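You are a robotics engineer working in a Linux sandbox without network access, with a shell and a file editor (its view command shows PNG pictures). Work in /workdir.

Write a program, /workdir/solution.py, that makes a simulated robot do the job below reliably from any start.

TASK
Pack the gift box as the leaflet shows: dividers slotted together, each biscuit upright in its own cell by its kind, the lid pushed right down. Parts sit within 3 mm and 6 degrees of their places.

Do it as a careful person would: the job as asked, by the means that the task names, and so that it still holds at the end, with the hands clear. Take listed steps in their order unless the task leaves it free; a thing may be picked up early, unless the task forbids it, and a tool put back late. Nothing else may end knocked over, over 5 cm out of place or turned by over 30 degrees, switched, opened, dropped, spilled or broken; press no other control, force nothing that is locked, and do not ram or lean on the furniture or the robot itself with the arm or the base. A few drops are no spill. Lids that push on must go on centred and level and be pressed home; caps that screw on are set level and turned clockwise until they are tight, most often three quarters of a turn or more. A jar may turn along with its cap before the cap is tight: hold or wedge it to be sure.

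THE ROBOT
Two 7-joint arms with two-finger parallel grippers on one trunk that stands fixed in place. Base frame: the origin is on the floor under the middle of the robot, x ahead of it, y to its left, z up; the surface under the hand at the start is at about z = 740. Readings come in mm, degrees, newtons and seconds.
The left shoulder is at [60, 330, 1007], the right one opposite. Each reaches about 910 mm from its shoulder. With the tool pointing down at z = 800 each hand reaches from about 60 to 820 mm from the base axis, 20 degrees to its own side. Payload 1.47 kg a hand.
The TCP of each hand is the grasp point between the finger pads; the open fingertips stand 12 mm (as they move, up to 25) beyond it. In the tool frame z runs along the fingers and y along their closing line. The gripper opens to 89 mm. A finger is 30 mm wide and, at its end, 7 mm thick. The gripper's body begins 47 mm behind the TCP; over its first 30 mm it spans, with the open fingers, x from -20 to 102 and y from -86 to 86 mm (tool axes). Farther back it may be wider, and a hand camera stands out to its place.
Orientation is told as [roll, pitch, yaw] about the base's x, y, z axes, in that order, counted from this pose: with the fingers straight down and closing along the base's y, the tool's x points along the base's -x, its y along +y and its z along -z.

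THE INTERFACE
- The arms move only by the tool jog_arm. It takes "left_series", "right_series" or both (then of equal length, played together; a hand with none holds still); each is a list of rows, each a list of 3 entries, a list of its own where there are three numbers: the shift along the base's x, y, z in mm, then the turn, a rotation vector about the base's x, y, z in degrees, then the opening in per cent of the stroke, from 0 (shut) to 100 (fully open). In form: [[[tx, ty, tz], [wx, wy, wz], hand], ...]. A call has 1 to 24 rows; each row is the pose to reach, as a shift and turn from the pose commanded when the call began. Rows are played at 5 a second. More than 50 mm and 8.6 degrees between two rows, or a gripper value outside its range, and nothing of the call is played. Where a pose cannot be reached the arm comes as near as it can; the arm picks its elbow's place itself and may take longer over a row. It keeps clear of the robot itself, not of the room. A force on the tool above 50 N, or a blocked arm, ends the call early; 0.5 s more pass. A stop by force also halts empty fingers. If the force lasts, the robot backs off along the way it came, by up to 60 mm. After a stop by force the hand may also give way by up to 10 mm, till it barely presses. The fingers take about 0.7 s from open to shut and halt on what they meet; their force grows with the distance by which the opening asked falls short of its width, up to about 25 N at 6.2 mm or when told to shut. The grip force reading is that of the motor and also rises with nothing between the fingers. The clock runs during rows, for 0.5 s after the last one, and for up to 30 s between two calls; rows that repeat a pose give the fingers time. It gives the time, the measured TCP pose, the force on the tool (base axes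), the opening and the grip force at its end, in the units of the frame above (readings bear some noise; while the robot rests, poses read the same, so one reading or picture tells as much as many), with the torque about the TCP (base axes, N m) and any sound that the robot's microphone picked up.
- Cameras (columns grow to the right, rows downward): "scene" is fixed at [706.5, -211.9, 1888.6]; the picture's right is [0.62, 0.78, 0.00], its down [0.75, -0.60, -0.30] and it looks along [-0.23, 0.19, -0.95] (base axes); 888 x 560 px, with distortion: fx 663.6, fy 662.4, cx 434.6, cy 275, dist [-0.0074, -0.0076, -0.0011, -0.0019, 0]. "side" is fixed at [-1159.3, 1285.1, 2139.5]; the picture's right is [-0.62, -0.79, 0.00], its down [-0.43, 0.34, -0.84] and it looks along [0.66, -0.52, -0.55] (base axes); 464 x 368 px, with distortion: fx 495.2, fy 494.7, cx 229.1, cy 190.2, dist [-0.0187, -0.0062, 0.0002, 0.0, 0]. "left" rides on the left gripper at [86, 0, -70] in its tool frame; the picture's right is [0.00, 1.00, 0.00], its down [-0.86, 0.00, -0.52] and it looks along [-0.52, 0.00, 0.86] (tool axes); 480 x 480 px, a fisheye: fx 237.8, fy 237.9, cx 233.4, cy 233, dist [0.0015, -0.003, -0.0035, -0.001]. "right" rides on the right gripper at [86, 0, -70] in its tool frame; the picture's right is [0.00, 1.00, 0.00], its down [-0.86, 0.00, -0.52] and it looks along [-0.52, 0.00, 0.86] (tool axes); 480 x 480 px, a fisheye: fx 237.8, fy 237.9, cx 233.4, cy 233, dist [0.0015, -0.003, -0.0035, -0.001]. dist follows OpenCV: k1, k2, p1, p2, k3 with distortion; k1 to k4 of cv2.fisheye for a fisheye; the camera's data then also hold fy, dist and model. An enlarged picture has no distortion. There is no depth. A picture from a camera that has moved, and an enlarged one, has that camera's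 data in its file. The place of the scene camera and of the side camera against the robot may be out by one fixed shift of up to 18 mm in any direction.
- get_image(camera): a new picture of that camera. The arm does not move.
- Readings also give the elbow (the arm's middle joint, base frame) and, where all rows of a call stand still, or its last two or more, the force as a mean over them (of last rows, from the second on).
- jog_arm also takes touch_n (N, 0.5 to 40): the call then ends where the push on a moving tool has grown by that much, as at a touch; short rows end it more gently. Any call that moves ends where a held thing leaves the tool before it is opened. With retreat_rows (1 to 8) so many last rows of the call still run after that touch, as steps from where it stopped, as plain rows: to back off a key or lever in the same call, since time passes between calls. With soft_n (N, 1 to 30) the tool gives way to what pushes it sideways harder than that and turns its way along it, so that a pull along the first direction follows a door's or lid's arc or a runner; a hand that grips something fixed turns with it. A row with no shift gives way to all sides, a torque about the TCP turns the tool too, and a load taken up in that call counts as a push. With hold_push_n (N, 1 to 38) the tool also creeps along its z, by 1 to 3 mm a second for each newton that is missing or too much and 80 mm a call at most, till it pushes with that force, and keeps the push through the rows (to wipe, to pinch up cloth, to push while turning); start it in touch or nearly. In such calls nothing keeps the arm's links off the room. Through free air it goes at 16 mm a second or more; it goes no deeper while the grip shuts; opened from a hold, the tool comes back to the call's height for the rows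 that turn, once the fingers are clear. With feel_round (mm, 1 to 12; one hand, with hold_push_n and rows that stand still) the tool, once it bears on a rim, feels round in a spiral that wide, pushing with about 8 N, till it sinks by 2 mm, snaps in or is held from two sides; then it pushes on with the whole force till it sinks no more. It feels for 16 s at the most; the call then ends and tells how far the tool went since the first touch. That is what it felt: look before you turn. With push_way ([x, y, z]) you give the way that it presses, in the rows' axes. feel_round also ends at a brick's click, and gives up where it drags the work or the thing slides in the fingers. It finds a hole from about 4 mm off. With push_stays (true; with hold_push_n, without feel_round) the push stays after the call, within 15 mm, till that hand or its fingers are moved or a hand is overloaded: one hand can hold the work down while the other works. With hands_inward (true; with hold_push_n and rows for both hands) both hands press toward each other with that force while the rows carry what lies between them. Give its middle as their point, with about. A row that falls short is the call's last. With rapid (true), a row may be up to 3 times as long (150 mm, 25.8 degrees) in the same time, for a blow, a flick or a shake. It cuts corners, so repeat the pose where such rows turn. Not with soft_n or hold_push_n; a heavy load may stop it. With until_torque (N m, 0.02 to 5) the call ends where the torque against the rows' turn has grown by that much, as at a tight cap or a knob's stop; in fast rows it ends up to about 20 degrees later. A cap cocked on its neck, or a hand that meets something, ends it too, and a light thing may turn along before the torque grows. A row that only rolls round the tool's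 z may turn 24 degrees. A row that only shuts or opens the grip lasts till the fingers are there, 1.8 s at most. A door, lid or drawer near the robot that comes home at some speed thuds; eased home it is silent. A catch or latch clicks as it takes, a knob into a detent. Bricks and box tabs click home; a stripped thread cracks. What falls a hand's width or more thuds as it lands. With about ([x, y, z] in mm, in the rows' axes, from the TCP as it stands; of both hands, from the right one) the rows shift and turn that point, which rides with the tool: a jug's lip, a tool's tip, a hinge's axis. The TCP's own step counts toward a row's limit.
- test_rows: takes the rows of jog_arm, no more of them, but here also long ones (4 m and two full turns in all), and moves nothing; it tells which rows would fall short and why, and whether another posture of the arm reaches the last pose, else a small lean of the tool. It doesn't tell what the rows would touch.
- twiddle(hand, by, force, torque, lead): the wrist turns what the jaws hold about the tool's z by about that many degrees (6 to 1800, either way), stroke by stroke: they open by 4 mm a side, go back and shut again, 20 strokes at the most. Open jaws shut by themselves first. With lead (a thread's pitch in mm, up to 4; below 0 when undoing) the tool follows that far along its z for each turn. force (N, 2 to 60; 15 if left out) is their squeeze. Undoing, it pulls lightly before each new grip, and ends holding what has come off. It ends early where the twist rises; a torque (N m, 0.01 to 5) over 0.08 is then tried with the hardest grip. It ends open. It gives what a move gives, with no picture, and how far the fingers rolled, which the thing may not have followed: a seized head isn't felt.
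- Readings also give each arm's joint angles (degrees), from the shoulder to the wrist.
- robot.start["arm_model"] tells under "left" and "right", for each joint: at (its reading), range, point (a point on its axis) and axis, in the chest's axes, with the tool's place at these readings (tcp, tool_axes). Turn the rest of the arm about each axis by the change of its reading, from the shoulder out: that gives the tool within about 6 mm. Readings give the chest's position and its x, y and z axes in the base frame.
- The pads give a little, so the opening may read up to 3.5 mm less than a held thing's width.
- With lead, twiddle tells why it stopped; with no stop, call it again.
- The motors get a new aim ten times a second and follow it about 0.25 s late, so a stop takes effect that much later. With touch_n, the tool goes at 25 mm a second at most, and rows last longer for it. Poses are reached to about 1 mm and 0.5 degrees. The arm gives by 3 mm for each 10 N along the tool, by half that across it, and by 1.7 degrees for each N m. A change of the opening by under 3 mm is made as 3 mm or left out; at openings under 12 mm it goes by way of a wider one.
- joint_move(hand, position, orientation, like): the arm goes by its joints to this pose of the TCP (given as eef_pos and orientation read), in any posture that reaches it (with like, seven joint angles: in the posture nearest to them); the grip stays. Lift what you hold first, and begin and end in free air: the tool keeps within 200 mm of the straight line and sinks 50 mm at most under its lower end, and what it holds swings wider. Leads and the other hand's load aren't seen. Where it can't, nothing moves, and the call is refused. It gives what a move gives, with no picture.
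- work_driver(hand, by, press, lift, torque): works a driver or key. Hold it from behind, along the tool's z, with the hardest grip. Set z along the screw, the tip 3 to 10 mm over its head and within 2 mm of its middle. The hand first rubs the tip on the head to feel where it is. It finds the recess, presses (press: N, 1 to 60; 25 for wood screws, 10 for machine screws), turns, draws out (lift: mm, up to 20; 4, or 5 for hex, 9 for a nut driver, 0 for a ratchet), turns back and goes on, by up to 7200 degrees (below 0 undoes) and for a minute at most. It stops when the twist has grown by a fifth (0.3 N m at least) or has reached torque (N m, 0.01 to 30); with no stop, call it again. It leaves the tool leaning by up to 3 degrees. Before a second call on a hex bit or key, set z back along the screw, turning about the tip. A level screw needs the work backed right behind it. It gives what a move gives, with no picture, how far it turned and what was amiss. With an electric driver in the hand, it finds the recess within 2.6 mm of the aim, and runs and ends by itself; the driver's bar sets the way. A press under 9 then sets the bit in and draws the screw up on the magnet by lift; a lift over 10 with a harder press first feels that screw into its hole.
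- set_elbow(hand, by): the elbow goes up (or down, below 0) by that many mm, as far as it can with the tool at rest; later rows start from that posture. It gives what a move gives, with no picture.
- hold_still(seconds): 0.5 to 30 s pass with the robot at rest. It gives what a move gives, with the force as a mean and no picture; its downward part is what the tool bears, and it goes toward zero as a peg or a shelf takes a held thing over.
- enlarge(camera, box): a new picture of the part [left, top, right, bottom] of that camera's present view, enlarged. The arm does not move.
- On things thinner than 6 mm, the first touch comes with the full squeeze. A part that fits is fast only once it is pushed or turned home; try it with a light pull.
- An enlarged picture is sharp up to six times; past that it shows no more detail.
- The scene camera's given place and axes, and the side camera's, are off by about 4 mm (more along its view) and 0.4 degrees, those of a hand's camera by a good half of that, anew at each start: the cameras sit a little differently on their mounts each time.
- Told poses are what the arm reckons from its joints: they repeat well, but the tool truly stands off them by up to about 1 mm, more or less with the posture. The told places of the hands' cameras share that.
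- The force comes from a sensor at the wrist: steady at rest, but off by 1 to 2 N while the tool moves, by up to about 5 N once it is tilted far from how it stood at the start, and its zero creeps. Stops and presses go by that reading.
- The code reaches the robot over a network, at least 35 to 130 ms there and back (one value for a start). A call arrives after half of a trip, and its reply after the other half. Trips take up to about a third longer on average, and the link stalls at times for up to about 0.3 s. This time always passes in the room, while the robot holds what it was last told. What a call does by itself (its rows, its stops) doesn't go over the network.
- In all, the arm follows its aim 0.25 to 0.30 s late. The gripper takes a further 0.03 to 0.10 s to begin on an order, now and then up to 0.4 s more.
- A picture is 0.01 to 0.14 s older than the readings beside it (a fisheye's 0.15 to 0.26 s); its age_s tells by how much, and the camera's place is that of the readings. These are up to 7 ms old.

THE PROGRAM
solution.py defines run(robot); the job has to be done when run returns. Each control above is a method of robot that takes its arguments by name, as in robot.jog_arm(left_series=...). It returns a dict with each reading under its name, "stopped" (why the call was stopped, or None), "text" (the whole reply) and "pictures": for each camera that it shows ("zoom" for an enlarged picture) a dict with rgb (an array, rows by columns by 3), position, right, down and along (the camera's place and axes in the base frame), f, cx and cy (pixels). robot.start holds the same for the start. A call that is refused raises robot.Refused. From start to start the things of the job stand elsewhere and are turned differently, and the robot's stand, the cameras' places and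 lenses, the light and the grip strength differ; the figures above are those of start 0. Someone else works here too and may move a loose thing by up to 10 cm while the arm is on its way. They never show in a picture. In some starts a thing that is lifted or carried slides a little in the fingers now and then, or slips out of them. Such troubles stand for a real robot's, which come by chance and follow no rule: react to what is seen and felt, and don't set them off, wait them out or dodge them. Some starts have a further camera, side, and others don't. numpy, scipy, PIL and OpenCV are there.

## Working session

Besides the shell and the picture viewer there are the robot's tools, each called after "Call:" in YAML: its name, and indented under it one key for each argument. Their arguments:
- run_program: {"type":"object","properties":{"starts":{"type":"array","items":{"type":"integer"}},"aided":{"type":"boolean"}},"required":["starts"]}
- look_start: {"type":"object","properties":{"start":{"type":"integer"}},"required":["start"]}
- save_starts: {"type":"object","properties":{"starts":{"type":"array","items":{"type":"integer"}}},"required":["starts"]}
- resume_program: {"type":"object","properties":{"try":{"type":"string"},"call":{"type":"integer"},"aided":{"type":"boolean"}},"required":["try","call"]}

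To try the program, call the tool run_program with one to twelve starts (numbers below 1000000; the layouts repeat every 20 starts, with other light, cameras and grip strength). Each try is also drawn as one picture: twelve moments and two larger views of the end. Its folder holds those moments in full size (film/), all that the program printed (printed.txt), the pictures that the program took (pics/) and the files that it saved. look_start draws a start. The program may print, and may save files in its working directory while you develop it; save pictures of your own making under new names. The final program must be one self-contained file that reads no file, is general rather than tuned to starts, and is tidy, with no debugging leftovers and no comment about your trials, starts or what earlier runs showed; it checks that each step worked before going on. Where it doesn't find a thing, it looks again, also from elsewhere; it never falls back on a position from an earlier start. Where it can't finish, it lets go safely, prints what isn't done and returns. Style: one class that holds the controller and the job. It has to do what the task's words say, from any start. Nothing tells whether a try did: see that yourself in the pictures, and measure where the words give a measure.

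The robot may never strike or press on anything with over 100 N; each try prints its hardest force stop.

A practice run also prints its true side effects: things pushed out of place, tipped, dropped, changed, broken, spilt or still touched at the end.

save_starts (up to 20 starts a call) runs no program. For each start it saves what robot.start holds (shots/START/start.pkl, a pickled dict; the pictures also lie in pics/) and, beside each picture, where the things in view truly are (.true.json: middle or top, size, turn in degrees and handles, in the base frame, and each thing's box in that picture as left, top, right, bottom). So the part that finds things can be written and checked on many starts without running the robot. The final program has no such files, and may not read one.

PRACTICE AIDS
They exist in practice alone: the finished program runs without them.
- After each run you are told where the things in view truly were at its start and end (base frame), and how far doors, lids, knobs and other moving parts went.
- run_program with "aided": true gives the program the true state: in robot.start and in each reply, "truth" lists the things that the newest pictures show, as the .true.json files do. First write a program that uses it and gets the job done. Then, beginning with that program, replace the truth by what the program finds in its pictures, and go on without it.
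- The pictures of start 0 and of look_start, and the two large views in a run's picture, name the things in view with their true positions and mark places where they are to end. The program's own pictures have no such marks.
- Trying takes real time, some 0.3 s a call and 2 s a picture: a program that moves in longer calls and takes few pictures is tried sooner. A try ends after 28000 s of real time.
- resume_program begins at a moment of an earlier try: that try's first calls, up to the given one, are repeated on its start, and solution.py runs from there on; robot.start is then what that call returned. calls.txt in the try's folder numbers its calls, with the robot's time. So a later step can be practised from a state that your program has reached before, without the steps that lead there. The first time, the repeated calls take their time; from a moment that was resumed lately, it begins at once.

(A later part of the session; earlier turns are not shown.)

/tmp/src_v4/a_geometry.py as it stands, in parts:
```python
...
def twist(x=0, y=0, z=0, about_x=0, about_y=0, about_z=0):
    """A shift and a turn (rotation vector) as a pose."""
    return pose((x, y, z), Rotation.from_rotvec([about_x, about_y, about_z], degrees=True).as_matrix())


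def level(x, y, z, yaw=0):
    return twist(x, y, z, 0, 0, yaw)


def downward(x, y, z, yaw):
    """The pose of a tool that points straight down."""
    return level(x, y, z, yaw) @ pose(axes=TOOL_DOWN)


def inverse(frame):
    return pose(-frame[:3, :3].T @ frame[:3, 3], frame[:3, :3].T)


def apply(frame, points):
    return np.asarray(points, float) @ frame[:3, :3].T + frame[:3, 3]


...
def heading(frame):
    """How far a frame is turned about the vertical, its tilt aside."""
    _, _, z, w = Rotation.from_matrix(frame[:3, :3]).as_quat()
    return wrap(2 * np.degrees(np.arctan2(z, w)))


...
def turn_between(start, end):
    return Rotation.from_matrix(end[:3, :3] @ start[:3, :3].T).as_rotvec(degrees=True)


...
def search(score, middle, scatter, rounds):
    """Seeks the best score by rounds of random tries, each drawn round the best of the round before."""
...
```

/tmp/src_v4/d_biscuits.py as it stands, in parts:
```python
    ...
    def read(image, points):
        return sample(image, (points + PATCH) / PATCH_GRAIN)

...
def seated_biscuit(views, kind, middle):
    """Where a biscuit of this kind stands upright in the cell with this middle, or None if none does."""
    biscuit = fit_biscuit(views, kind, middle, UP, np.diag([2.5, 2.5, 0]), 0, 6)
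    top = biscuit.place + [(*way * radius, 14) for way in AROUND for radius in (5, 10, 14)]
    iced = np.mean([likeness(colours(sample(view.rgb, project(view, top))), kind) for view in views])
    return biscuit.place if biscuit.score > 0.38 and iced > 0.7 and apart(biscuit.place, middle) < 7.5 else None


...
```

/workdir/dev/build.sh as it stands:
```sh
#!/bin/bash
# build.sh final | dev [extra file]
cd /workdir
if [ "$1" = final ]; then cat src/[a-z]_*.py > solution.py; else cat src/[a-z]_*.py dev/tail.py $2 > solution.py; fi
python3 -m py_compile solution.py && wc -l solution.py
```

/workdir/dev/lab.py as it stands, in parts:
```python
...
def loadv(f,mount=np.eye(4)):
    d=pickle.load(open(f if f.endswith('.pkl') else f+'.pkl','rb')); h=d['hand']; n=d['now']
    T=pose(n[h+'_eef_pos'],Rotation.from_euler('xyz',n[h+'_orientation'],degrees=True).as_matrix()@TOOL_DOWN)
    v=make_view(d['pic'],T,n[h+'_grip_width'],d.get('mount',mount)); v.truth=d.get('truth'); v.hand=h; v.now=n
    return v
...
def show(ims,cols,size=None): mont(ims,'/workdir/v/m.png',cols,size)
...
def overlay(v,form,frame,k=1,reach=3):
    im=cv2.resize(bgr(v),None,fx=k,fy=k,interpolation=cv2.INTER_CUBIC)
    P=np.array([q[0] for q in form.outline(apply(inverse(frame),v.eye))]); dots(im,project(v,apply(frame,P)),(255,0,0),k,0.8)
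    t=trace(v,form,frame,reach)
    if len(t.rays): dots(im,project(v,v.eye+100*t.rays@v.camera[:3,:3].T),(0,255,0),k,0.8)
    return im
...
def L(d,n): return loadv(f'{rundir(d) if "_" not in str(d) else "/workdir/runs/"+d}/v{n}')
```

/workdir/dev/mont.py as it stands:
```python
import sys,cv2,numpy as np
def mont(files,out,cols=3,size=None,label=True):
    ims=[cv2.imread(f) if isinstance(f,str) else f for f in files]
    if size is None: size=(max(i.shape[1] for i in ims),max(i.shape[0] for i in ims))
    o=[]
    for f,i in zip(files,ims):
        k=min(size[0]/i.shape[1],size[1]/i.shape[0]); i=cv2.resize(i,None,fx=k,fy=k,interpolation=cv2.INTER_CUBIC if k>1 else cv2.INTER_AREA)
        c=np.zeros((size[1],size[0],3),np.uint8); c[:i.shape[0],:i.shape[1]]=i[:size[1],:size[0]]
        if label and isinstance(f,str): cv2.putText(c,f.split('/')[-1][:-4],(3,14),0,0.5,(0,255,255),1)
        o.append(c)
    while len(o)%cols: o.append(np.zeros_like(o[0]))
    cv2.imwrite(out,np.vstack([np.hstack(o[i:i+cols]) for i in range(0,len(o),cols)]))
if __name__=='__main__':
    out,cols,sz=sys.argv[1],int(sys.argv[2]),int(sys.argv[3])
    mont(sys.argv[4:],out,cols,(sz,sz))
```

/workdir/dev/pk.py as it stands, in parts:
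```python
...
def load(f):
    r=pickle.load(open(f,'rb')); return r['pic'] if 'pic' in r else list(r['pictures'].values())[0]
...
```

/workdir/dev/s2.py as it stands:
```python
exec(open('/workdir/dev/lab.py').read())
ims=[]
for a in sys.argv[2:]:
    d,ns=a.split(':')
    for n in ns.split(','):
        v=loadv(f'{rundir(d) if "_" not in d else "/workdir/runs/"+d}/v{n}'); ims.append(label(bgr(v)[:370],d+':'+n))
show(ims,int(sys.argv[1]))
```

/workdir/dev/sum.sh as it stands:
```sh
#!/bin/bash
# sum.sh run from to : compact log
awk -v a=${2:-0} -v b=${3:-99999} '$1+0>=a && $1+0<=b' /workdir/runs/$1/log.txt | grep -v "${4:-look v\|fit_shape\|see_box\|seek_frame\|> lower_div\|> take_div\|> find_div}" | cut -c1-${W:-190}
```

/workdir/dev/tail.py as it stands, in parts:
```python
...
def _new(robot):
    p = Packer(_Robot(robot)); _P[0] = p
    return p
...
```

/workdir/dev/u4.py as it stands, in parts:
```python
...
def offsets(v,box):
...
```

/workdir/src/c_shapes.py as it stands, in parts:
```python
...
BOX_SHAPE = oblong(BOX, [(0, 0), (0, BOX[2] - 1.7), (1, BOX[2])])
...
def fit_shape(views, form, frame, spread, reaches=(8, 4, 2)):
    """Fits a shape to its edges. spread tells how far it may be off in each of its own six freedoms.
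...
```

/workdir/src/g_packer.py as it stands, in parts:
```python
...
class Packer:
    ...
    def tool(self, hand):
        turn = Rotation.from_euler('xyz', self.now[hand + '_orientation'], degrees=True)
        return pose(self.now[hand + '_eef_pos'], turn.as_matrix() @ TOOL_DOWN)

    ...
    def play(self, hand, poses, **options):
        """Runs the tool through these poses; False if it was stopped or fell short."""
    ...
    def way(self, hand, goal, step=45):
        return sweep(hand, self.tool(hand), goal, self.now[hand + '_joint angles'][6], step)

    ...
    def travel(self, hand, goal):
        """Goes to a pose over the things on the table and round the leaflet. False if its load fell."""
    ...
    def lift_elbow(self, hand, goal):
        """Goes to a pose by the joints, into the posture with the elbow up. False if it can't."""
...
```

```bash
cd /workdir && tail -70 runs/024_start135/log.txt | grep -v "fit_shape\|see_box" | cut -c1-230; cat runs/024_start135/printed.txt
```

```text
 214.3 < insert_divider = True
 214.3 > find_divider 153.00
 218.8   look v42 call 142 right T(419.1 -356.2 1060.4|-90.0 t0.3) w 16.1 J3 2
 218.8   seek_frame v42 True 750.00 = T(565.9 -363.9 745.5|91.3 t4.9)
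 218.8   seek_dividers v42 153.00 = [D(T(370.6 -326.9 762.0|94.5 t0.0) s1.20 b0.98) D(T(572.6 -369.9 762.0|7.5 t0.0) s0.61 b0.45)]
 224.1   look v43 call 144 right T(540.7 -416.0 1059.4|-89.9 t0.2) w 16.1 J3 -2
 224.1   seek_frame v43 True 750.00 = T(563.3 -363.4 746.5|91.5 t3.6)
 224.1   seek_dividers v43 153.00 = [D(T(372.8 -326.2 762.0|94.5 t0.0) s1.20 b0.98) D(T(570.0 -362.5 762.0|177.0 t0.0) s1.04 b0.64)]
 224.1 < find_divider = [right D(T(370.6 -326.9 762.0|94.5 t0.0) s1.20 b0.98)]
 224.1 > fetch_divider right 153.00 D(T(370.6 -326.9 762.0|94.5 t0.0) s1.20 b0.98)
 229.0   look v44 call 146 right T(450.0 -380.6 864.8|-85.8 t0.3) w 20.0 J3 -1
 230.9   look v45 call 148 right T(300.7 -392.5 863.3|-85.4 t0.1) w 20.0 J3 -5
 232.9   look v46 call 150 right T(374.4 -387.1 864.4|-85.3 t0.1) w 20.0 J3 -4
 232.9   size_up_divider [v44 v45 v46] 153.00 T(370.6 -326.9 762.0|-85.5 t0.0) = T(372.1 -327.2 760.6|94.9 t89.6)
 232.9 > scoop_divider right [v44 v45 v46] 153.00 T(372.1 -327.2 760.6|94.9 t89.6) 0
 232.9 > reach_divider right [v44 v45 v46] [T(376.8 -381.5 780.7|-85.1 t0.0) T(367.5 -272.9 780.7|-85.1 t0.0) T(374.9 -359.1 780.7|-85.1 t0.0) T(369.4 -295.3 780.7|-85.1 t0.0) T(378.1 -397.5 780.7|-85.1 t0.0) T(366.1 -257.0 780.7|
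 236.7   call 153 right [377.4, -381.3, 785.2] [0.1, 0.1, -84.8] F [-0.6, 0.2, 0.9] M [0.0, -0.11, 0.0] w 31.9 stopped in row 7 (right hand): the force on the tool changed by as much as was asked; the commanded pose now lies on th
 239.7 < reach_divider = True
 242.2 < scoop_divider = T(54.8 0.0 25.5|0.2 t89.5)
 242.2 > turn_divider right 153.00 T(54.8 0.0 25.5|0.2 t89.5) T(0.0 0.0 17.0|0.0 t0.0) 2.60
 242.2 > meet right T(54.8 0.0 25.5|0.2 t89.5) [T(0.0 0.0 17.0|0.0 t0.0) T(0.0 0.0 17.0|-180.0 t0.0) T(51.0 0.0 17.0|0.0 t0.0) T(51.0 0.0 17.0|-180.0 t0.0) T(-51.0 0.0 17.0|0.0 t0.0) T(-51.0 0.0 17.0|-180.0 t0.0)] 19.60
 248.0   call 159 right [345.2, -17.6, 998.1] [-39.0, 0.1, -179.9] F [-1.3, 0.3, 0.0] M [-0.02, -0.13, -0.1] w 0.0 stopped in row 6 (right hand): the held thing left the tool; the commanded pose is now the measured one heard: thud
 249.7 < meet = None
 249.7 > pass_over right T(400.0 -1.5 978.4|180.0 t50.5) False
 249.7 Traceback (most recent call last):
  File "solution.py", line 1495, in g
    try: r = f(*a, **k)
             ~^^^^^^^^^
  File "solution.py", line 1059, in pack_dividers
    hand, held = self.fetch_divider(hand, length, strip)
                 ~~~~~~~~~~~~~~~~~~^^^^^^^^^^^^^^^^^^^^^
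  File "solution.py", line 1495, in g
    try: r = f(*a, **k)
             ~^^^^^^^^^
  File "solution.py", line 1106, in fetch_divider
    hand, held = OTHER[hand], self.turn_divider(hand, length, held, DIVIDER_GRIP, DIVIDER_THICKNESS)
                              ~~~~~~~~~~~~~~~~~^^^^^^^^^^^^^^^^^^^^^^^^^^^^^^^^^^^^^^^^^^^^^^^^^^^^^
  File "solution.py", line 1495, in g
    try: r = f(*a, **k)
             ~^^^^^^^^^
  File "solution.py", line 1163, in turn_divider
    return self.pass_over(giver, part, gripped)
           ~~~~~~~~~~~~~~^^^^^^^^^^^^^^^^^^^^^^
  File "solution.py", line 1495, in g
    try: r = f(*a, **k)
             ~^^^^^^^^^
  File "solution.py", line 936, in pass_over
    self.grip(leaver, self.width(leaver) + 16)
    ~~~~~~~~~^^^^^^^^^^^^^^^^^^^^^^^^^^^^^^^^^
  File "solution.py", line 809, in grip
    self.play(hand, [self.tool(hand)])
    ~~~~~~~~~^^^^^^^^^^^^^^^^^^^^^^^^^
  File "solution.py", line 787, in play
    self.now = self.robot.jog_arm(**{hand + '_series': rows}, **options)
               ~~~~~~~~~~~~~~~~~~^^^^^^^^^^^^^^^^^^^^^^^^^^^^^^^^^^^^^^^
  File "solution.py", line 1560, in h
    if _DUE[0] is None or _DUE[0][0] != hand or not p.holds(hand) or len(rows) < 3 or 'touch_n' in k: return g(**k)
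                                                                                                             ~^^^^^
  File "solution.py", line 1515, in g
    r = getattr(s.r, n)(**k)
           ~~~~~~~~~~~~^^
Refused: 118.13063063063063 is not a number from 0 to 100

Not done: dividers, biscuits, lid (118.13063063063063 is not a number from 0 to 100).
```

```bash
cd /workdir && dev/sum.sh 024_start130 262 345 "XXXX" | grep "fit_shape\|see_box\|look v\|place_b"; python3 dev/s2.py 3 024_start130:52,53,55
```

```text
 263.4   look v47 call 165 left T(582.7 55.1 930.1|89.1 t0.1) w 46.8 J3 8
 263.4 > see_box left v47
 263.4   fit_shape [v47] S212 T(582.2 0.1 740.0|89.2 t0.0) = T(581.9 0.4 740.0|89.1 t0.0)
 263.4 < see_box = True
 266.5   look v48 call 167 left T(469.8 326.1 1060.0|89.9 t0.1) w 46.8 J3 -4
 270.6   look v49 call 169 left T(447.9 349.1 844.6|101.0 t0.2) w 57.5 J3 -5
 272.7   look v50 call 171 left T(625.6 382.0 844.7|100.4 t0.1) w 57.5 J3 -7
 274.3   look v51 call 173 left T(535.9 366.1 835.1|100.4 t0.0) w 57.5 J3 -7
 283.7 > place_biscuit left [76.50 -51] T(-0.0 0.0 20.5|0.0 t0.0)
 286.1   look v52 call 182 left T(633.6 75.6 834.3|89.2 t0.2) w 39.7 J3 2 HELD chocolate [-0.4 -0.3 25.3] yaw 75.8 tilt 0 F 8.7
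 286.1 > see_box left v52
 286.1   fit_shape [v52] S212 T(581.9 0.4 740.0|89.1 t0.0) = T(582.0 -4.8 740.0|89.0 t0.0)
 286.1 < see_box = False
 287.4   look v53 call 184 left T(634.8 71.4 835.4|89.0 t0.1) w 39.7 J3 2 HELD chocolate [-0.6 -0.2 24.4] yaw 75.0 tilt 0 F 7.9
 287.4 > see_box left v53
 287.4   fit_shape [v53] S212 T(582.0 -4.8 740.0|89.0 t0.0) = None
 287.4   fit_shape [v53] S212 T(583.4 -2.6 740.0|90.0 t0.0) = None
 291.4   look v54 call 187 left T(479.2 125.9 1060.0|89.9 t0.2) w 39.7 J3 4 HELD chocolate [-0.   0.2 25. ] yaw 75.1 tilt 0 F 8.0
 291.4   fit_shape [v54] S212 T(582.6 0.3 740.0|90.0 t0.0) = T(582.3 0.7 740.2|89.1 t0.0)
 291.4 < see_box = False
 294.2   look v55 call 189 left T(634.9 76.2 834.8|89.1 t0.3) w 39.7 J3 2 HELD chocolate [-0.9 -0.  23.8] yaw 75.9 tilt 0 F 8.5
 294.2 > see_box left v55
 294.2   fit_shape [v55] S212 T(582.3 0.7 740.0|89.1 t0.0) = T(582.9 -5.7 740.0|89.0 t0.0)
 294.2 < see_box = False
 294.2 < place_biscuit = None
 304.9   look v56 call 195 left T(583.0 49.5 930.2|89.2 t0.2) w 51.7 J3 8
 304.9 > see_box left v56
 304.9   fit_shape [v56] S212 T(582.9 -5.7 740.0|89.0 t0.0) = T(582.4 0.4 740.0|89.1 t0.0)
 304.9 < see_box = False
 306.2   look v57 call 197 left T(583.7 55.8 929.5|89.2 t0.2) w 51.7 J3 8
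 306.2 > see_box left v57
 306.2   fit_shape [v57] S212 T(582.4 0.4 740.0|89.1 t0.0) = T(581.9 0.1 740.0|89.1 t0.0)
 306.2 < see_box = True
 307.7   look v58 call 199 left T(582.9 54.7 930.0|88.7 t0.5) w 51.7 J3 8
 307.7 > see_box left v58
 307.7   fit_shape [v58] S212 T(581.9 0.1 740.0|89.1 t0.0) = T(581.9 0.2 740.0|89.0 t0.0)
 307.7 < see_box = True
 310.6   look v59 call 201 left T(469.8 326.1 1060.3|90.4 t0.1) w 51.7 J3 -4
 314.7   look v60 call 203 left T(446.7 349.5 845.1|100.4 t0.2) w 57.5 J3 -6
 316.9   look v61 call 205 left T(624.2 383.8 844.4|100.4 t0.2) w 57.5 J3 -8
 318.5   look v62 call 207 left T(534.9 366.5 835.0|100.8 t0.3) w 57.5 J3 -8
 328.2 > place_biscuit left [76.50 -51] T(-0.5 0.0 21.0|0.0 t0.2)
 330.6   look v63 call 216 left T(634.0 75.3 836.6|89.2 t0.2) w 40.3 J3 2 HELD chocolate [-0.7  0.1 20.6] yaw 74.8 tilt 0 F 9.6
 330.6 > see_box left v63
 330.6   fit_shape [v63] S212 T(581.9 0.2 740.0|89.0 t0.0) = T(582.2 -5.4 740.0|89.0 t0.0)
 330.6 < see_box = False
 331.8   look v64 call 218 left T(635.2 69.6 835.6|88.7 t0.2) w 40.3 J3 2 HELD chocolate [-0.4  0.1 20.6] yaw 75.3 tilt 0 F 9.4
 331.8 > see_box left v64
 331.8   fit_shape [v64] S212 T(582.2 -5.4 740.0|89.0 t0.0) = T(582.0 -4.4 740.0|88.9 t0.0)
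 331.8 < see_box = True
 337.2 < place_biscuit = None
 338.7   look v65 call 224 left T(583.0 50.4 929.8|89.2 t0.2) w 46.8 J3 4
 338.7 > see_box left v65
 338.7   fit_shape [v65] S212 T(582.0 -4.4 740.0|88.9 t0.0) = T(581.3 0.5 740.0|89.1 t0.0)
 338.7 < see_box = True
 341.6   look v66 call 226 left T(469.7 326.4 1060.3|89.6 t0.0) w 46.8 J3 -8
```

View /workdir/v/m.png

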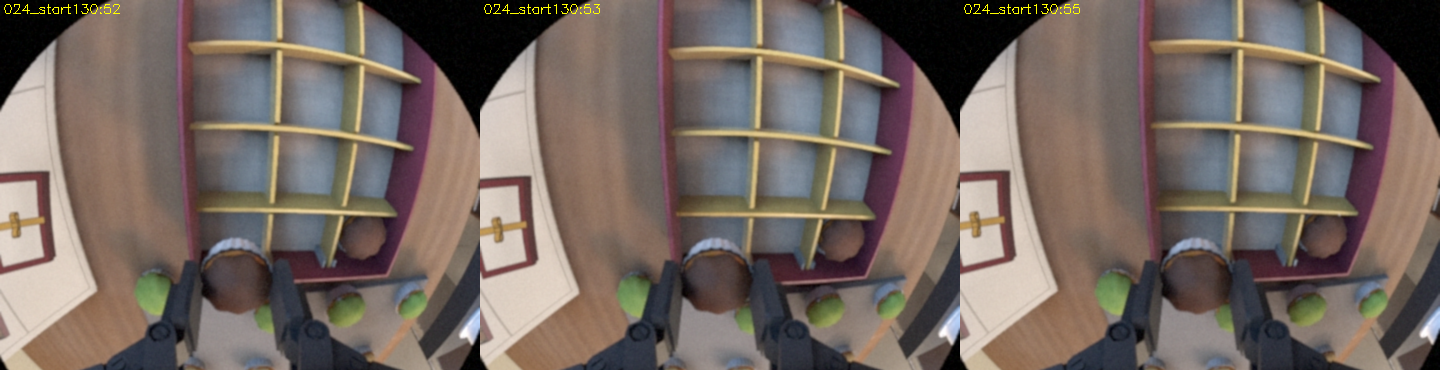

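```bash
cd /workdir && cat dev/lab.py | head -60; cat dev/u4.py | head -40
```

```text
import glob,pickle,sys,time
sys.path.insert(0,'/workdir/dev')
from mont import mont
for f in sorted(glob.glob('/workdir/src/[a-f]_*.py')): exec(compile(open(f).read(),f,'exec'),globals())
np.set_printoptions(suppress=True,precision=2,linewidth=220)
def rundir(s): return sorted(glob.glob(f'/workdir/runs/*_start{s}'))[-1]
def loadv(f,mount=np.eye(4)):
    d=pickle.load(open(f if f.endswith('.pkl') else f+'.pkl','rb')); h=d['hand']; n=d['now']
    T=pose(n[h+'_eef_pos'],Rotation.from_euler('xyz',n[h+'_orientation'],degrees=True).as_matrix()@TOOL_DOWN)
    v=make_view(d['pic'],T,n[h+'_grip_width'],d.get('mount',mount)); v.truth=d.get('truth'); v.hand=h; v.now=n
    return v
def coll(s,name): return loadv(glob.glob(f'/workdir/runs/01[012]_start{s}')[0]+'/'+name)
def bgr(v,g=0.8): return np.clip(255*(v.rgb[:,:,::-1]/255.)**g,0,255).astype(np.uint8).copy()
def show(ims,cols,size=None): mont(ims,'/workdir/v/m.png',cols,size)
def dots(im,uv,col,k=1,r=1):
    for p in np.reshape(uv,(-1,2)): cv2.circle(im,(int((p[0]+.5)*k*16-8),int((p[1]+.5)*k*16-8)),int(r*16),col,-1,cv2.LINE_AA,4)
def label(im,t): cv2.putText(im,str(t),(3,13),0,0.45,(0,255,255),1); return im
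def overlay(v,form,frame,k=1,reach=3):
    im=cv2.resize(bgr(v),None,fx=k,fy=k,interpolation=cv2.INTER_CUBIC)
    P=np.array([q[0] for q in form.outline(apply(inverse(frame),v.eye))]); dots(im,project(v,apply(frame,P)),(255,0,0),k,0.8)
    t=trace(v,form,frame,reach)
    if len(t.rays): dots(im,project(v,v.eye+100*t.rays@v.camera[:3,:3].T),(0,255,0),k,0.8)
    return im
def old(f,T=None,w=38,mount=np.eye(4)):
    d=pickle.load(open(f+'.pkl','rb')); pic=list(d['pictures'].values())[0]
    R=Rotation.from_matrix(np.column_stack([pic['right'],pic['down'],pic['along']])).as_matrix()
    v=make_view(pic,pose(pic['position'],R)@inverse(pose(CAMERA_PLACE,CAMERA_AXES)),w,mount); v.truth=d.get('truth'); return v
def patch(v,c,half=40,g=0.4):
    a=unit(np.subtract(c,v.eye)); r=unit(np.cross(v.camera[:3,1],a)); d=np.cross(a,r)
    s=np.arange(-half,half,g); return sample(v.rgb,project(v,np.array(c)+s[None,:,None]*r+s[:,None,None]*d))

def L(d,n): return loadv(f'{rundir(d) if "_" not in str(d) else "/workdir/runs/"+d}/v{n}')
exec(open('/workdir/dev/lab.py').read())
def offsets(v,box):
    tb=[t for t in v.truth if t['name']=='gift box'][0]
    D=[t for t in v.truth if 'divider' in t['name']]
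    c=np.mean([tb['centre'][:2]]+[t['centre'][:2] for t in D],0)
    TB=level(*c,740,heading(box)); out={}
    for t in v.truth:
        if 'bisc' in t['name'] and within(TB,BOX,t['centre']) and t['centre'][2]<765:
            p=apply(inverse(TB),t['centre'])[:2]; k,cell=min([(k,c) for k in CELLS for c in CELLS[k]],key=lambda c:apart(c[1],p))
            out[k,cell]=p-cell
    return out
if __name__=='__main__':
  for r,ns in (('022_start75',range(133,144)),('021_start46',range(118,140)),('020_start53',range(1,30)),('019_start41',range(95,125))):
    for n in ns:
        try: v=L(r,n)
        except Exception: continue
        d=pickle.load(open(f'runs/{r}/v{n}.pkl','rb'))
        if not v.truth or v.eye[2]>1010 or apart(v.eye,d['box'][:3,3])>90: continue
        box=fit_shape([v],BOX_SHAPE,d['box'],(10,10,0,0,0,5))
        if box is None: continue
        o=offsets(v,box)
        if len(o)<9: continue
        s=''
        for (k,c),e in o.items():
            if v.eye[2]<960 and abs(apply(inverse(box),v.eye)[0]-c[0])<40:
                b=fit_biscuit([v],k,apply(box,(*c,20)),UP,np.diag([2.5,2.5,0]),0,6); m=apply(inverse(box),b.place)[:2]-c
                s+=' %s[%.1f %.1f]'%(k[0],*(m-e))
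        print(r[-2:],n,'true off',np.sort([np.hypot(*e) for e in o.values()]).round(1)[::-1][:6],'meas err',s)
```

```bash
cd /workdir && cat > /tmp/t.py <<'E'
exec(open('/workdir/dev/lab.py').read())
ims=[]
for n in (52,63):
    v=L('024_start130',n)
    box=level(581.9,0.4,740,89.1)
    im=overlay(v,BOX_SHAPE,box,4,8)
    ims.append(im[880:1280,700:1700])
show(ims,1)
E
python3 /tmp/t.py
```

```text
(no output)
```

View /workdir/v/m.png

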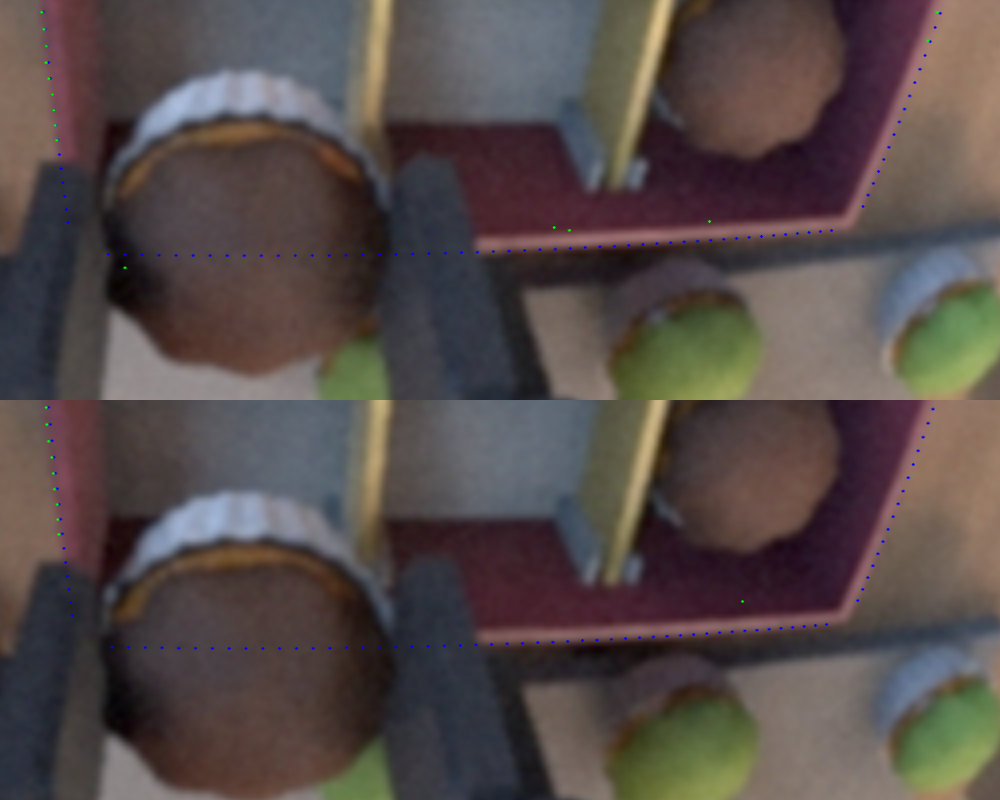

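```bash
cd /workdir && cat > dev/bx.py <<'E'
import re,glob,sys,collections,numpy as np
S=collections.defaultdict(list)
for r in sorted(sum([glob.glob('runs/%s_*'%p) for p in sys.argv[1:]],[])):
    try: L=open(r+'/log.txt').read().split('\n')
    except: continue
    st=None; out=[]
    for i,l in enumerate(L):
        w=l.split()
        if len(w)>2 and w[1]=='>' and w[2] in('insert_divider','check_divider','place_biscuit','centre_biscuits','pack_lid','stray_divider','clear_box','pack_biscuits'): st=w[2]
        if len(w)>2 and w[1]=='<' and w[2]=='place_biscuit': st='high'
        if '> see_box' in l:
            m=re.findall(r'T\(([-\d.]+) ([-\d.]+) [-\d.]+\|([-\d.]+)',L[i+1])
            if not m: continue
            d=np.hypot(float(m[0][0])-float(m[1][0]),float(m[0][1])-float(m[1][1])) if len(m)>1 else 99
            S[st].append(d)
            if d>2: out.append('%s@%s:%s:%.1f'%(st[:7],w[0].split('.')[0],w[-1],d))
    if out: print(r[5:],' '.join(out))
for k,v in S.items():
    v=np.array(v); print(k,len(v),np.percentile(v,[50,90,97]).round(1),(v>2).sum(),(v==99).sum())
E
python3 dev/bx.py 022 023 024
```

```text
022_start61 check_d@156:v26:2.5 insert_@173:v29:3.3 place_b@208:v35:2.0
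022_start62 place_b@211:v35:2.6 high@642:v120:5.0
022_start63 check_d@183:v30:4.7 check_d@185:v31:4.9 place_b@213:v36:2.7
022_start70 place_b@212:v37:2.6 place_b@294:v54:2.0 high@406:v79:99.0 high@474:v96:6.3 high@517:v105:99.0
022_start75 check_d@73:v14:2.9 insert_@89:v17:2.6 place_b@199:v36:3.6 high@206:v37:2.0 place_b@228:v42:99.0 place_b@235:v44:2.3 high@272:v51:2.0 place_b@393:v76:2.0 place_b@422:v82:2.7 place_b@451:v88:2.2 centre_@675:v135:2.7 pack_li@769:v143:2.7
023_start103 stray_d@160:v27:19.0
023_start105 stray_d@174:v31:2.1 insert_@222:v38:2.8
023_start106 stray_d@80:v15:99.0
023_start109 insert_@292:v52:2.3
023_start110 stray_d@294:v52:99.0 stray_d@403:v71:2.2
023_start111 stray_d@179:v33:2.2 check_d@302:v48:2.7
024_start120 high@471:v84:2.1 high@748:v145:2.0
024_start121 place_b@300:v53:99.0 place_b@306:v55:4.2 high@313:v56:5.2 high@387:v70:2.2
024_start122 check_d@85:v16:2.3 pack_bi@225:v41:2.4 high@377:v71:2.1
024_start123 place_b@375:v66:2.2 high@382:v67:2.4
024_start124 place_b@332:v64:99.0
024_start126 check_d@209:v40:2.0 place_b@351:v71:2.1 centre_@675:v126:2.4
024_start128 place_b@285:v52:99.0 high@804:v142:2.2 pack_li@890:v159:2.2
024_start130 place_b@286:v52:5.2 place_b@287:v53:99.0 place_b@294:v55:6.4 high@304:v56:6.1 place_b@330:v63:5.6 high@338:v65:4.9
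024_start136 high@469:v90:2.5 high@496:v96:2.2 centre_@594:v119:2.0 centre_@622:v125:2.8 centre_@623:v126:2.6 centre_@663:v129:2.3
024_start137 pack_li@691:v129:2.2
insert_divider 152 [0.8 1.7 2. ] 4 0
check_divider 152 [0.9 1.7 2.4] 7 0
place_biscuit 163 [ 0.8  2.2 19.4] 21 5
high 202 [0.7 1.6 4.9] 17 2
centre_biscuits 169 [0.5 1.4 2. ] 6 0
pack_lid 11 [1.7 2.2 2.5] 3 0
stray_divider 49 [ 0.6  2.1 63.8] 6 2
pack_biscuits 11 [1.4 2.  2.2] 1 0
clear_box 29 [0.4 0.9 1.1] 0 0
```

```bash
cd /workdir && cat > dev/ce.py <<'E'
exec(open('/workdir/dev/u4.py').read().split("if __name__")[0])
import re
def pairs(r):
    for l in open(r+'/log.txt'):
        m=re.search(r'fit_shape \[v(\d+) v(\d+)\] S212',l)
        if m: yield int(m[1]),int(m[2])
def collect(runs):
    for r in sorted(sum([glob.glob('/workdir/runs/%s_*'%p) for p in runs],[])):
        for a,b in pairs(r):
            vs=[loadv(f'{r}/v{n}') for n in (a,b)]
            if vs[1].truth: yield r.split('start')[1],a,vs,pickle.load(open(f'{r}/v{b}.pkl','rb'))['box']
if __name__=='__main__':
    E=[];last=None
    for s,a,vs,box0 in collect(sys.argv[1:]):
        box=fit_shape(vs,BOX_SHAPE,box0,(10,10,0,0,0,5))
        if box is None: print(s,a,'none'); continue
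        o=offsets(vs[1],box); x=apply(inverse(box),vs[0].tool@twist(55))[0,0] if 0 else apply(inverse(box),(vs[0].tool@twist(55))[:3,3])[0]
        t=''
        for (k,c),e in o.items():
            if abs(c[0]-x)<20:
                p=seated_biscuit(vs,k,apply(box,(*c,20)))
                if p is None: t+=' %s None'%k[0]; continue
                m=apply(inverse(box),p)[:2]-c; E.append(m-e); t+=' %s[%.1f %.1f]'%(k[0],*(m-e))
        if s!=last: print('\n',s,end=' '); last=s
        print('|',t,end='')
    E=np.array(E); print('\n',len(E),E.mean(0),E.std(0),np.percentile(np.hypot(*E.T),[50,90,99]))
E
python3 dev/ce.py 024
```

```text
 120 |  c[0.8 0.3] v[0.9 -0.4]|  c[0.6 0.4] v[1.1 -0.1]|  p[0.8 -0.3] p[1.1 -0.0]|  p[0.6 -0.2] p[-0.1 -0.2]|  p[0.5 -0.5] p[0.5 0.1]|  v[0.6 0.2] p[0.7 0.3] p[1.3 0.2]|  c[-0.7 -0.4] v[0.4 0.4] c[0.2 -0.2]|  c[0.0 -0.1] v[0.9 -0.4] c[1.2 0.6]|  c[0.2 -1.2] v[0.9 -0.5] c[1.0 0.0]
 121 |  c[0.1 0.4] c[0.5 0.8] v[0.4 0.5]|  c[0.3 0.4] c[0.0 -0.4] v[0.6 -0.1]|  v[-0.1 0.7] p[0.3 0.6] p[0.7 0.0]|  v[-0.3 1.1] p[0.2 0.1] p[0.4 0.3]|  p[0.8 0.2] p[0.1 0.3]|  p[0.1 0.8] p[0.6 -0.0]|  v[-1.0 -0.0] c[-0.7 0.0]|  v[-1.0 -0.1] c[-0.7 -0.0]
 122 |  c[0.2 -0.0] v[-0.1 -0.9]|  c[0.6 -1.3] v[-0.1 -0.4]|  p[0.1 -0.8] p[-0.6 -0.9]|  p[0.1 -0.7] p[0.0 -0.8]|  v[-0.6 0.1] p[-0.2 -0.9] p[-0.8 -0.2]|  v[-0.7 0.3] p[-0.4 -1.1] p[-0.3 -0.9]|  c[0.9 -0.8] v[0.1 0.1] c[-0.8 0.0]|  c[0.1 -1.0] v[-0.7 0.2] c[-0.1 0.2]
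 123 |  c[0.7 0.3] c[0.3 -0.4]|  c[0.4 0.5] c[-0.0 0.3]|  v[0.8 -0.3] p[0.3 -0.4] p[0.5 0.4]|  v[1.1 -0.4] p[0.3 -0.4] p[0.4 0.5]|  v[0.7 -0.4] p[0.5 0.3] p[0.2 0.2]|  v[0.6 0.3] p[0.5 0.4] p[0.0 0.2]|  c[1.3 -0.6] v[1.0 -0.3]|  c[1.1 -0.2] v[1.0 -0.4]
 124 |  c[0.7 0.9] v[0.7 -0.6] c[1.2 0.3]|  c[0.8 -0.8] v[0.6 0.3] c[1.2 0.3]|  p[1.3 -0.5] p[0.6 -0.1]|  p[1.2 -0.7] p[0.6 0.2]|  v[0.4 -0.1] p[1.1 0.0] p[1.3 -0.3]|  c[0.6 -0.9] v[0.6 -1.1]
 126 |  v[0.4 0.4] c[-0.4 1.1]|  p[-0.3 0.2] p[-0.6 1.2]|  p[-0.1 1.1] p[-0.4 1.0]|  p[0.7 1.3] p[0.7 1.5] v[0.8 2.4]|  p[0.6 0.3] p[-0.2 0.2] v[0.5 1.0]|  p[0.4 0.9] p[-0.2 0.2] v[0.7 2.0]|  c[-0.3 0.6] v[-0.3 0.0] c[0.1 0.2]|  c[-0.3 1.3] v[-0.5 0.7] c[0.2 0.6]
 128 |  c[0.7 0.0]|  c[0.4 0.1]|  c[0.7 0.1]|  v[0.7 0.2] p[1.0 -0.1] p[-0.0 -0.4]|  v[0.5 0.4] p[0.4 -0.2] p[0.9 -0.3]|  p[1.4 -0.3] v[0.6 -0.0] p[0.6 0.6]|  p[1.4 -0.4] v[0.5 -0.9] p[0.8 0.6]|  c[0.5 0.3] v[0.4 -0.1] c[0.4 0.4]
 130 |  v[0.9 0.2] c[1.4 -0.0]|  v[0.2 0.3] c[1.6 0.4]|  p[0.0 0.2] p[0.6 0.1]|  p[0.1 0.2] p[0.6 0.4]|  p[0.6 -0.0] p[0.3 0.8] v[0.2 0.3]|  p[0.1 0.7] p[0.3 0.8] v[0.3 0.2]|  c[-0.8 0.6] v[0.0 0.1] c[0.5 0.8]|  c[-0.4 1.2] v[-0.0 0.4] c[0.3 0.3]
 136 |  v[0.8 -0.7] c[1.7 -0.3]|  v[0.7 -0.7] c[1.3 -0.4]|  p[1.1 -0.6] p[1.1 -1.1]|  p[1.1 -0.2] p[1.0 -0.1]|  p[1.1 -0.3] p[0.9 -0.4]|  p[0.6 -2.2] p[0.6 -1.7] v[1.0 -2.4]|  p[0.2 -0.4] p[0.6 -0.7] v[0.9 -0.4]|  p[0.2 -1.7] p[0.8 -1.3] v[1.0 -1.1]|  c[0.2 -0.8] c[1.2 -0.5] v[-0.0 -1.1]|  c[0.1 -0.6] c[1.1 -0.4] v[0.1 -0.3]
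 137 |  c[0.4 0.7] c[0.2 1.1] v[0.7 0.0]|  c[0.6 0.3] c[0.3 0.5] v[0.9 0.2]|  p[0.3 -0.6] p[0.7 0.2]|  p[0.8 0.8] p[1.0 0.3]|  v[1.4 0.1] p[0.5 0.5] p[0.1 -0.3]|  v[1.7 -0.1] p[0.6 0.4] p[0.0 0.2]|  v[0.2 0.4] c[1.4 -0.0]
 199 [0.44 0.  ] [0.55 0.66] [0.8  1.39 2.29]
```

```bash
cd /workdir && grep "fit_shape \[v[0-9]* v[0-9]*\] S212" runs/024_start136/log.txt | cut -c1-150; cat > /tmp/t.py <<'E'
exec(open('/workdir/dev/lab.py').read())
ims=[]
for n in (125,126):
    v=L('024_start136',n)
    box=pickle.load(open('runs/024_start136/v%d.pkl'%128,'rb'))['box']
    im=overlay(v,BOX_SHAPE,box,2,8)
    ims.append(im[:760])
show(ims,2)
E
python3 /tmp/t.py
```

```text
 579.5   fit_shape [v115 v116] S212 T(540.2 44.6 740.0|162.5 t0.0) = T(540.5 44.1 740.0|162.5 t0.0)
 592.1   fit_shape [v117 v118] S212 T(540.4 45.0 740.0|162.5 t0.0) = T(540.6 44.8 740.0|162.5 t0.0)
 595.3   fit_shape [v119 v120] S212 T(540.2 44.1 740.0|162.5 t0.0) = T(540.2 43.0 740.0|162.4 t0.0)
 607.8   fit_shape [v121 v122] S212 T(540.1 43.1 740.0|162.5 t0.0) = T(540.9 43.8 740.0|162.6 t0.0)
 620.7   fit_shape [v123 v124] S212 T(540.5 44.2 740.0|162.5 t0.0) = T(541.1 44.5 740.0|162.7 t0.0)
 623.8   fit_shape [v125 v126] S212 T(540.6 44.5 740.0|162.7 t0.0) = T(540.0 42.0 740.0|162.4 t0.0)
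 652.5   fit_shape [v127 v128] S212 T(540.6 43.9 740.0|162.6 t0.0) = T(540.6 43.8 740.0|162.6 t0.0)
 664.7   fit_shape [v129 v130] S212 T(540.0 42.9 740.0|162.5 t0.0) = T(539.7 41.8 740.0|162.4 t0.0)
 668.0   fit_shape [v131 v132] S212 T(540.4 43.7 740.0|162.6 t0.0) = T(540.3 43.1 740.0|162.4 t0.0)
 696.5   fit_shape [v133 v134] S212 T(540.6 43.6 740.0|162.7 t0.0) = T(540.9 44.0 740.0|162.6 t0.0)
```

View /workdir/v/m.png

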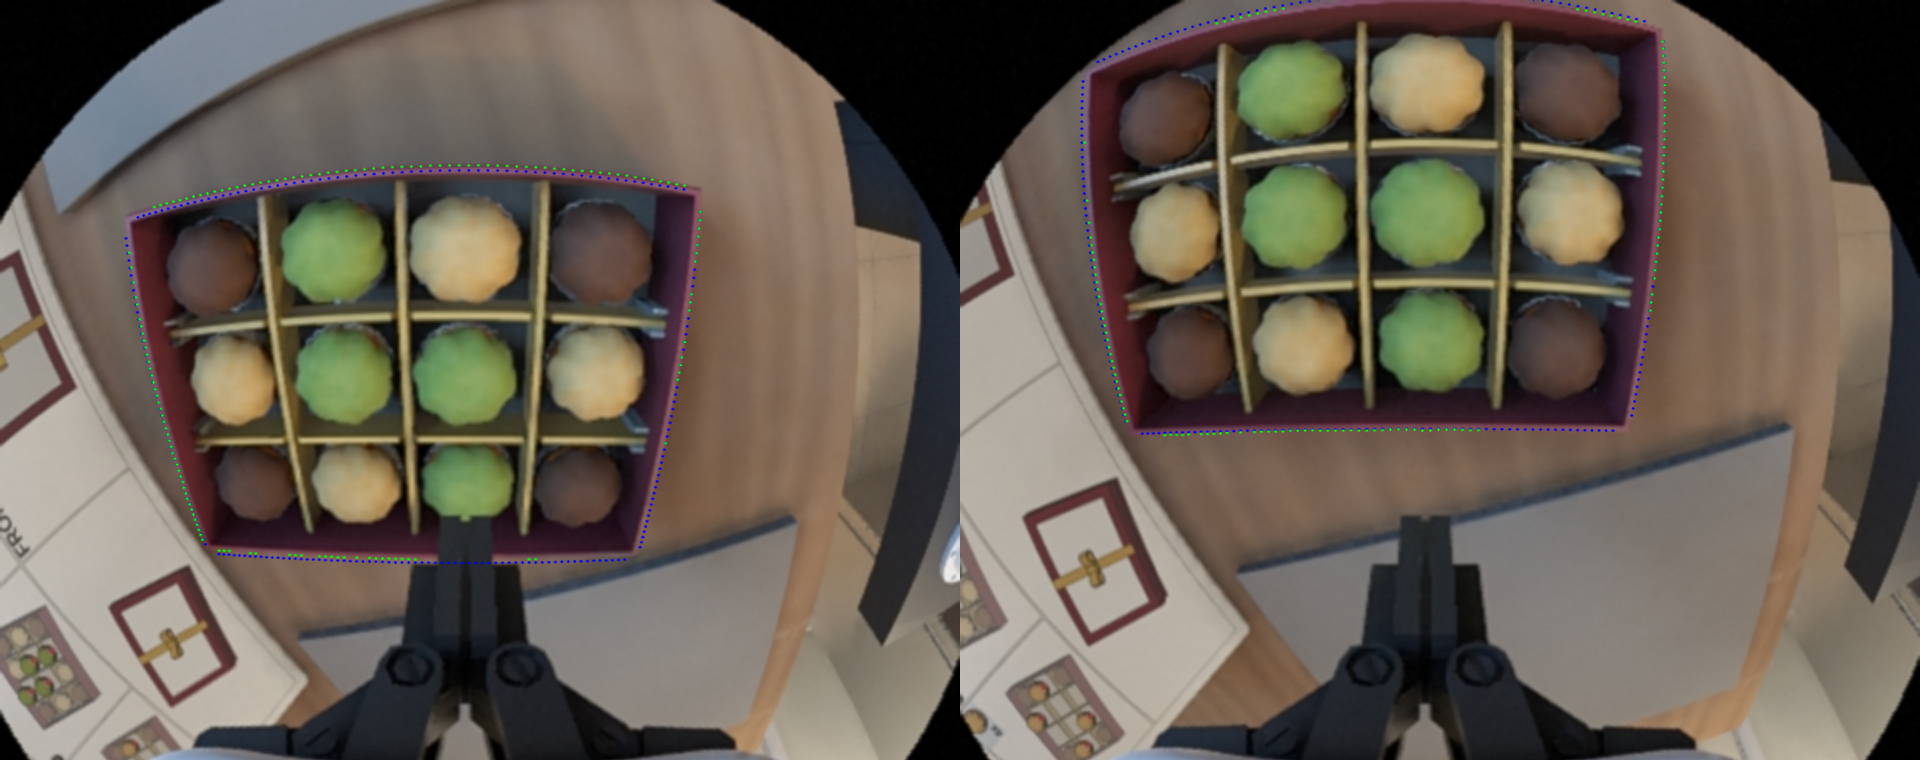

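```bash
cd /workdir && cat > /tmp/t.py <<'E'
exec(open('/workdir/dev/lab.py').read())
ref=None
for n in range(115,135):
    v=L('024_start136',n); d=pickle.load(open('runs/024_start136/v%d.pkl'%n,'rb'))
    rel=inverse(v.tool)@v.told
    if ref is None: ref=rel
    box=fit_shape([v],BOX_SHAPE,level(540.5,43.9,740,162.6),(10,10,0,0,0,5))
    print(n,v.tool[:3,3].round(1),rel[:3,3].round(2),turn_between(ref,rel).round(2),d['pic'].get('age_s'),box[:2,3].round(1),round(heading(box),2),d['now']['left_joint angles'][2])
E
python3 /tmp/t.py
```

```text
115 [620.1  39.5 869.9] [ 86.27  -0.07 -69.55] [0. 0. 0.] 0.231 [540.6  43.9] 162.54 11.8
116 [639.9 107.1 870.7] [ 86.63  -0.35 -69.91] [0.01 0.01 0.08] 0.22 [540.2  44.6] 162.47 11.0
117 [618.8  40.1 870.1] [ 86.12  -0.68 -69.5 ] [-0.03 -0.01 -0.01] 0.211 [540.8  44.6] 162.55 12.6
118 [641.2 107.6 869.5] [ 86.44  -0.14 -69.55] [ 0.03 -0.04  0.02] 0.239 [540.4  45. ] 162.46 11.7
119 [570.8  56.6 870.2] [ 86.39  -0.38 -69.5 ] [-0.05  0.02  0.05] 0.233 [540.3  42.8] 162.4 13.9
120 [592.2 120.8 869.9] [ 86.41  -0.23 -69.55] [ 0.01 -0.04  0.01] 0.238 [540.2  44.1] 162.47 12.7
121 [570.6  54.8 870.2] [ 86.61  -0.67 -69.7 ] [-0.04  0.    0.05] 0.236 [541.3  44. ] 162.51 14.8
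122 [592.5 122.  869.7] [ 86.58  -0.65 -69.6 ] [ 0.02 -0.01  0.04] 0.228 [540.1  43.1] 162.46 13.5
123 [571.4  55.8 870. ] [ 86.79  -0.39 -69.6 ] [-0.01  0.02  0.04] 0.225 [541.4  44.6] 162.67 15.6
124 [592.6 122.4 870. ] [ 86.57  -0.42 -70.  ] [-0.03  0.02  0.06] 0.224 [540.5  44.2] 162.53 14.4
125 [522.3  71.2 869.9] [ 86.64  -0.7  -69.4 ] [ 0.01 -0.04 -0.02] 0.228 [540.1  41.9] 162.35 17.3
126 [543.4 135.  870.3] [ 86.51  -0.3  -70.  ] [-0.04  0.01  0.06] 0.233 [540.6  44.5] 162.73 15.4
127 [521.7  68.5 870.3] [ 86.57  -0.52 -69.75] [ 0.02  0.05 -0.01] 0.219 [540.7  43.7] 162.56 19.0
128 [542.7 137.8 870.3] [ 86.66  -0.61 -69.4 ] [ 0.02 -0.08 -0.02] 0.217 [540.6  43.9] 162.62 16.9
129 [522.3  69.7 870.2] [ 86.45  -0.37 -69.7 ] [-0.02 -0.04  0.  ] 0.226 [539.6  41.7] 162.32 19.2
130 [542.4 136.4 870.1] [ 86.55  -0.45 -69.6 ] [ 0.04 -0.02  0.09] 0.21 [540.   42.9] 162.5 17.2
131 [473.   83.6 869.1] [ 86.48  -0.27 -69.95] [-0.02  0.04 -0.01] 0.211 [540.4  42.9] 162.38 21.0
132 [494.5 152.2 870.7] [ 86.35  -0.36 -69.55] [ 0.04 -0.06  0.06] 0.226 [540.4  43.7] 162.6 17.7
133 [473.3  85.9 869.7] [ 86.3   -0.26 -69.9 ] [-0.02  0.    0.04] 0.239 [541.2  44.2] 162.54 22.0
134 [495.3 152.9 869.7] [ 86.72  -0.37 -69.7 ] [-0.02 -0.    0.01] 0.241 [540.6  43.6] 162.66 18.7
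```

```bash
cd /workdir && cat > /tmp/extra.py <<'E'
def run(robot):
    p = _new(robot); h='left'
    p.lift_elbow('right', downward(400,-350,1020,-90)); p.lift_elbow(h, downward(400,350,1020,90))
    p.travel(h, downward(540,130,900,162))
    for extra in (0,1,2,3):
      for a,b in (((590,122,900,162),(522,70,900,162)),((522,70,900,162),(470,320,1060,90)),((470,320,1060,90),(590,122,900,162))):
        goal=downward(*b)
        p.play(h,p.way(h,goal)+[goal]*extra)
        t0=p.tool(h); T=p.now['time']
        r=robot.get_image(camera=h); k=r.get('left_eef_pos'); 
        p.now=robot.hold_still(seconds=1.5); t1=p.tool(h)
        print(extra,b,'resid',(t0-t1)[:3,3].round(1),turn_between(t0,t1).round(2),'img',k and (np.array(k)-t1[:3,3]).round(1),r.get('time',0)-T,'goal',(t1-goal)[:3,3].round(1),turn_between(goal,t1).round(2))
E
dev/build.sh dev /tmp/extra.py
```

```text
1556 solution.py
```

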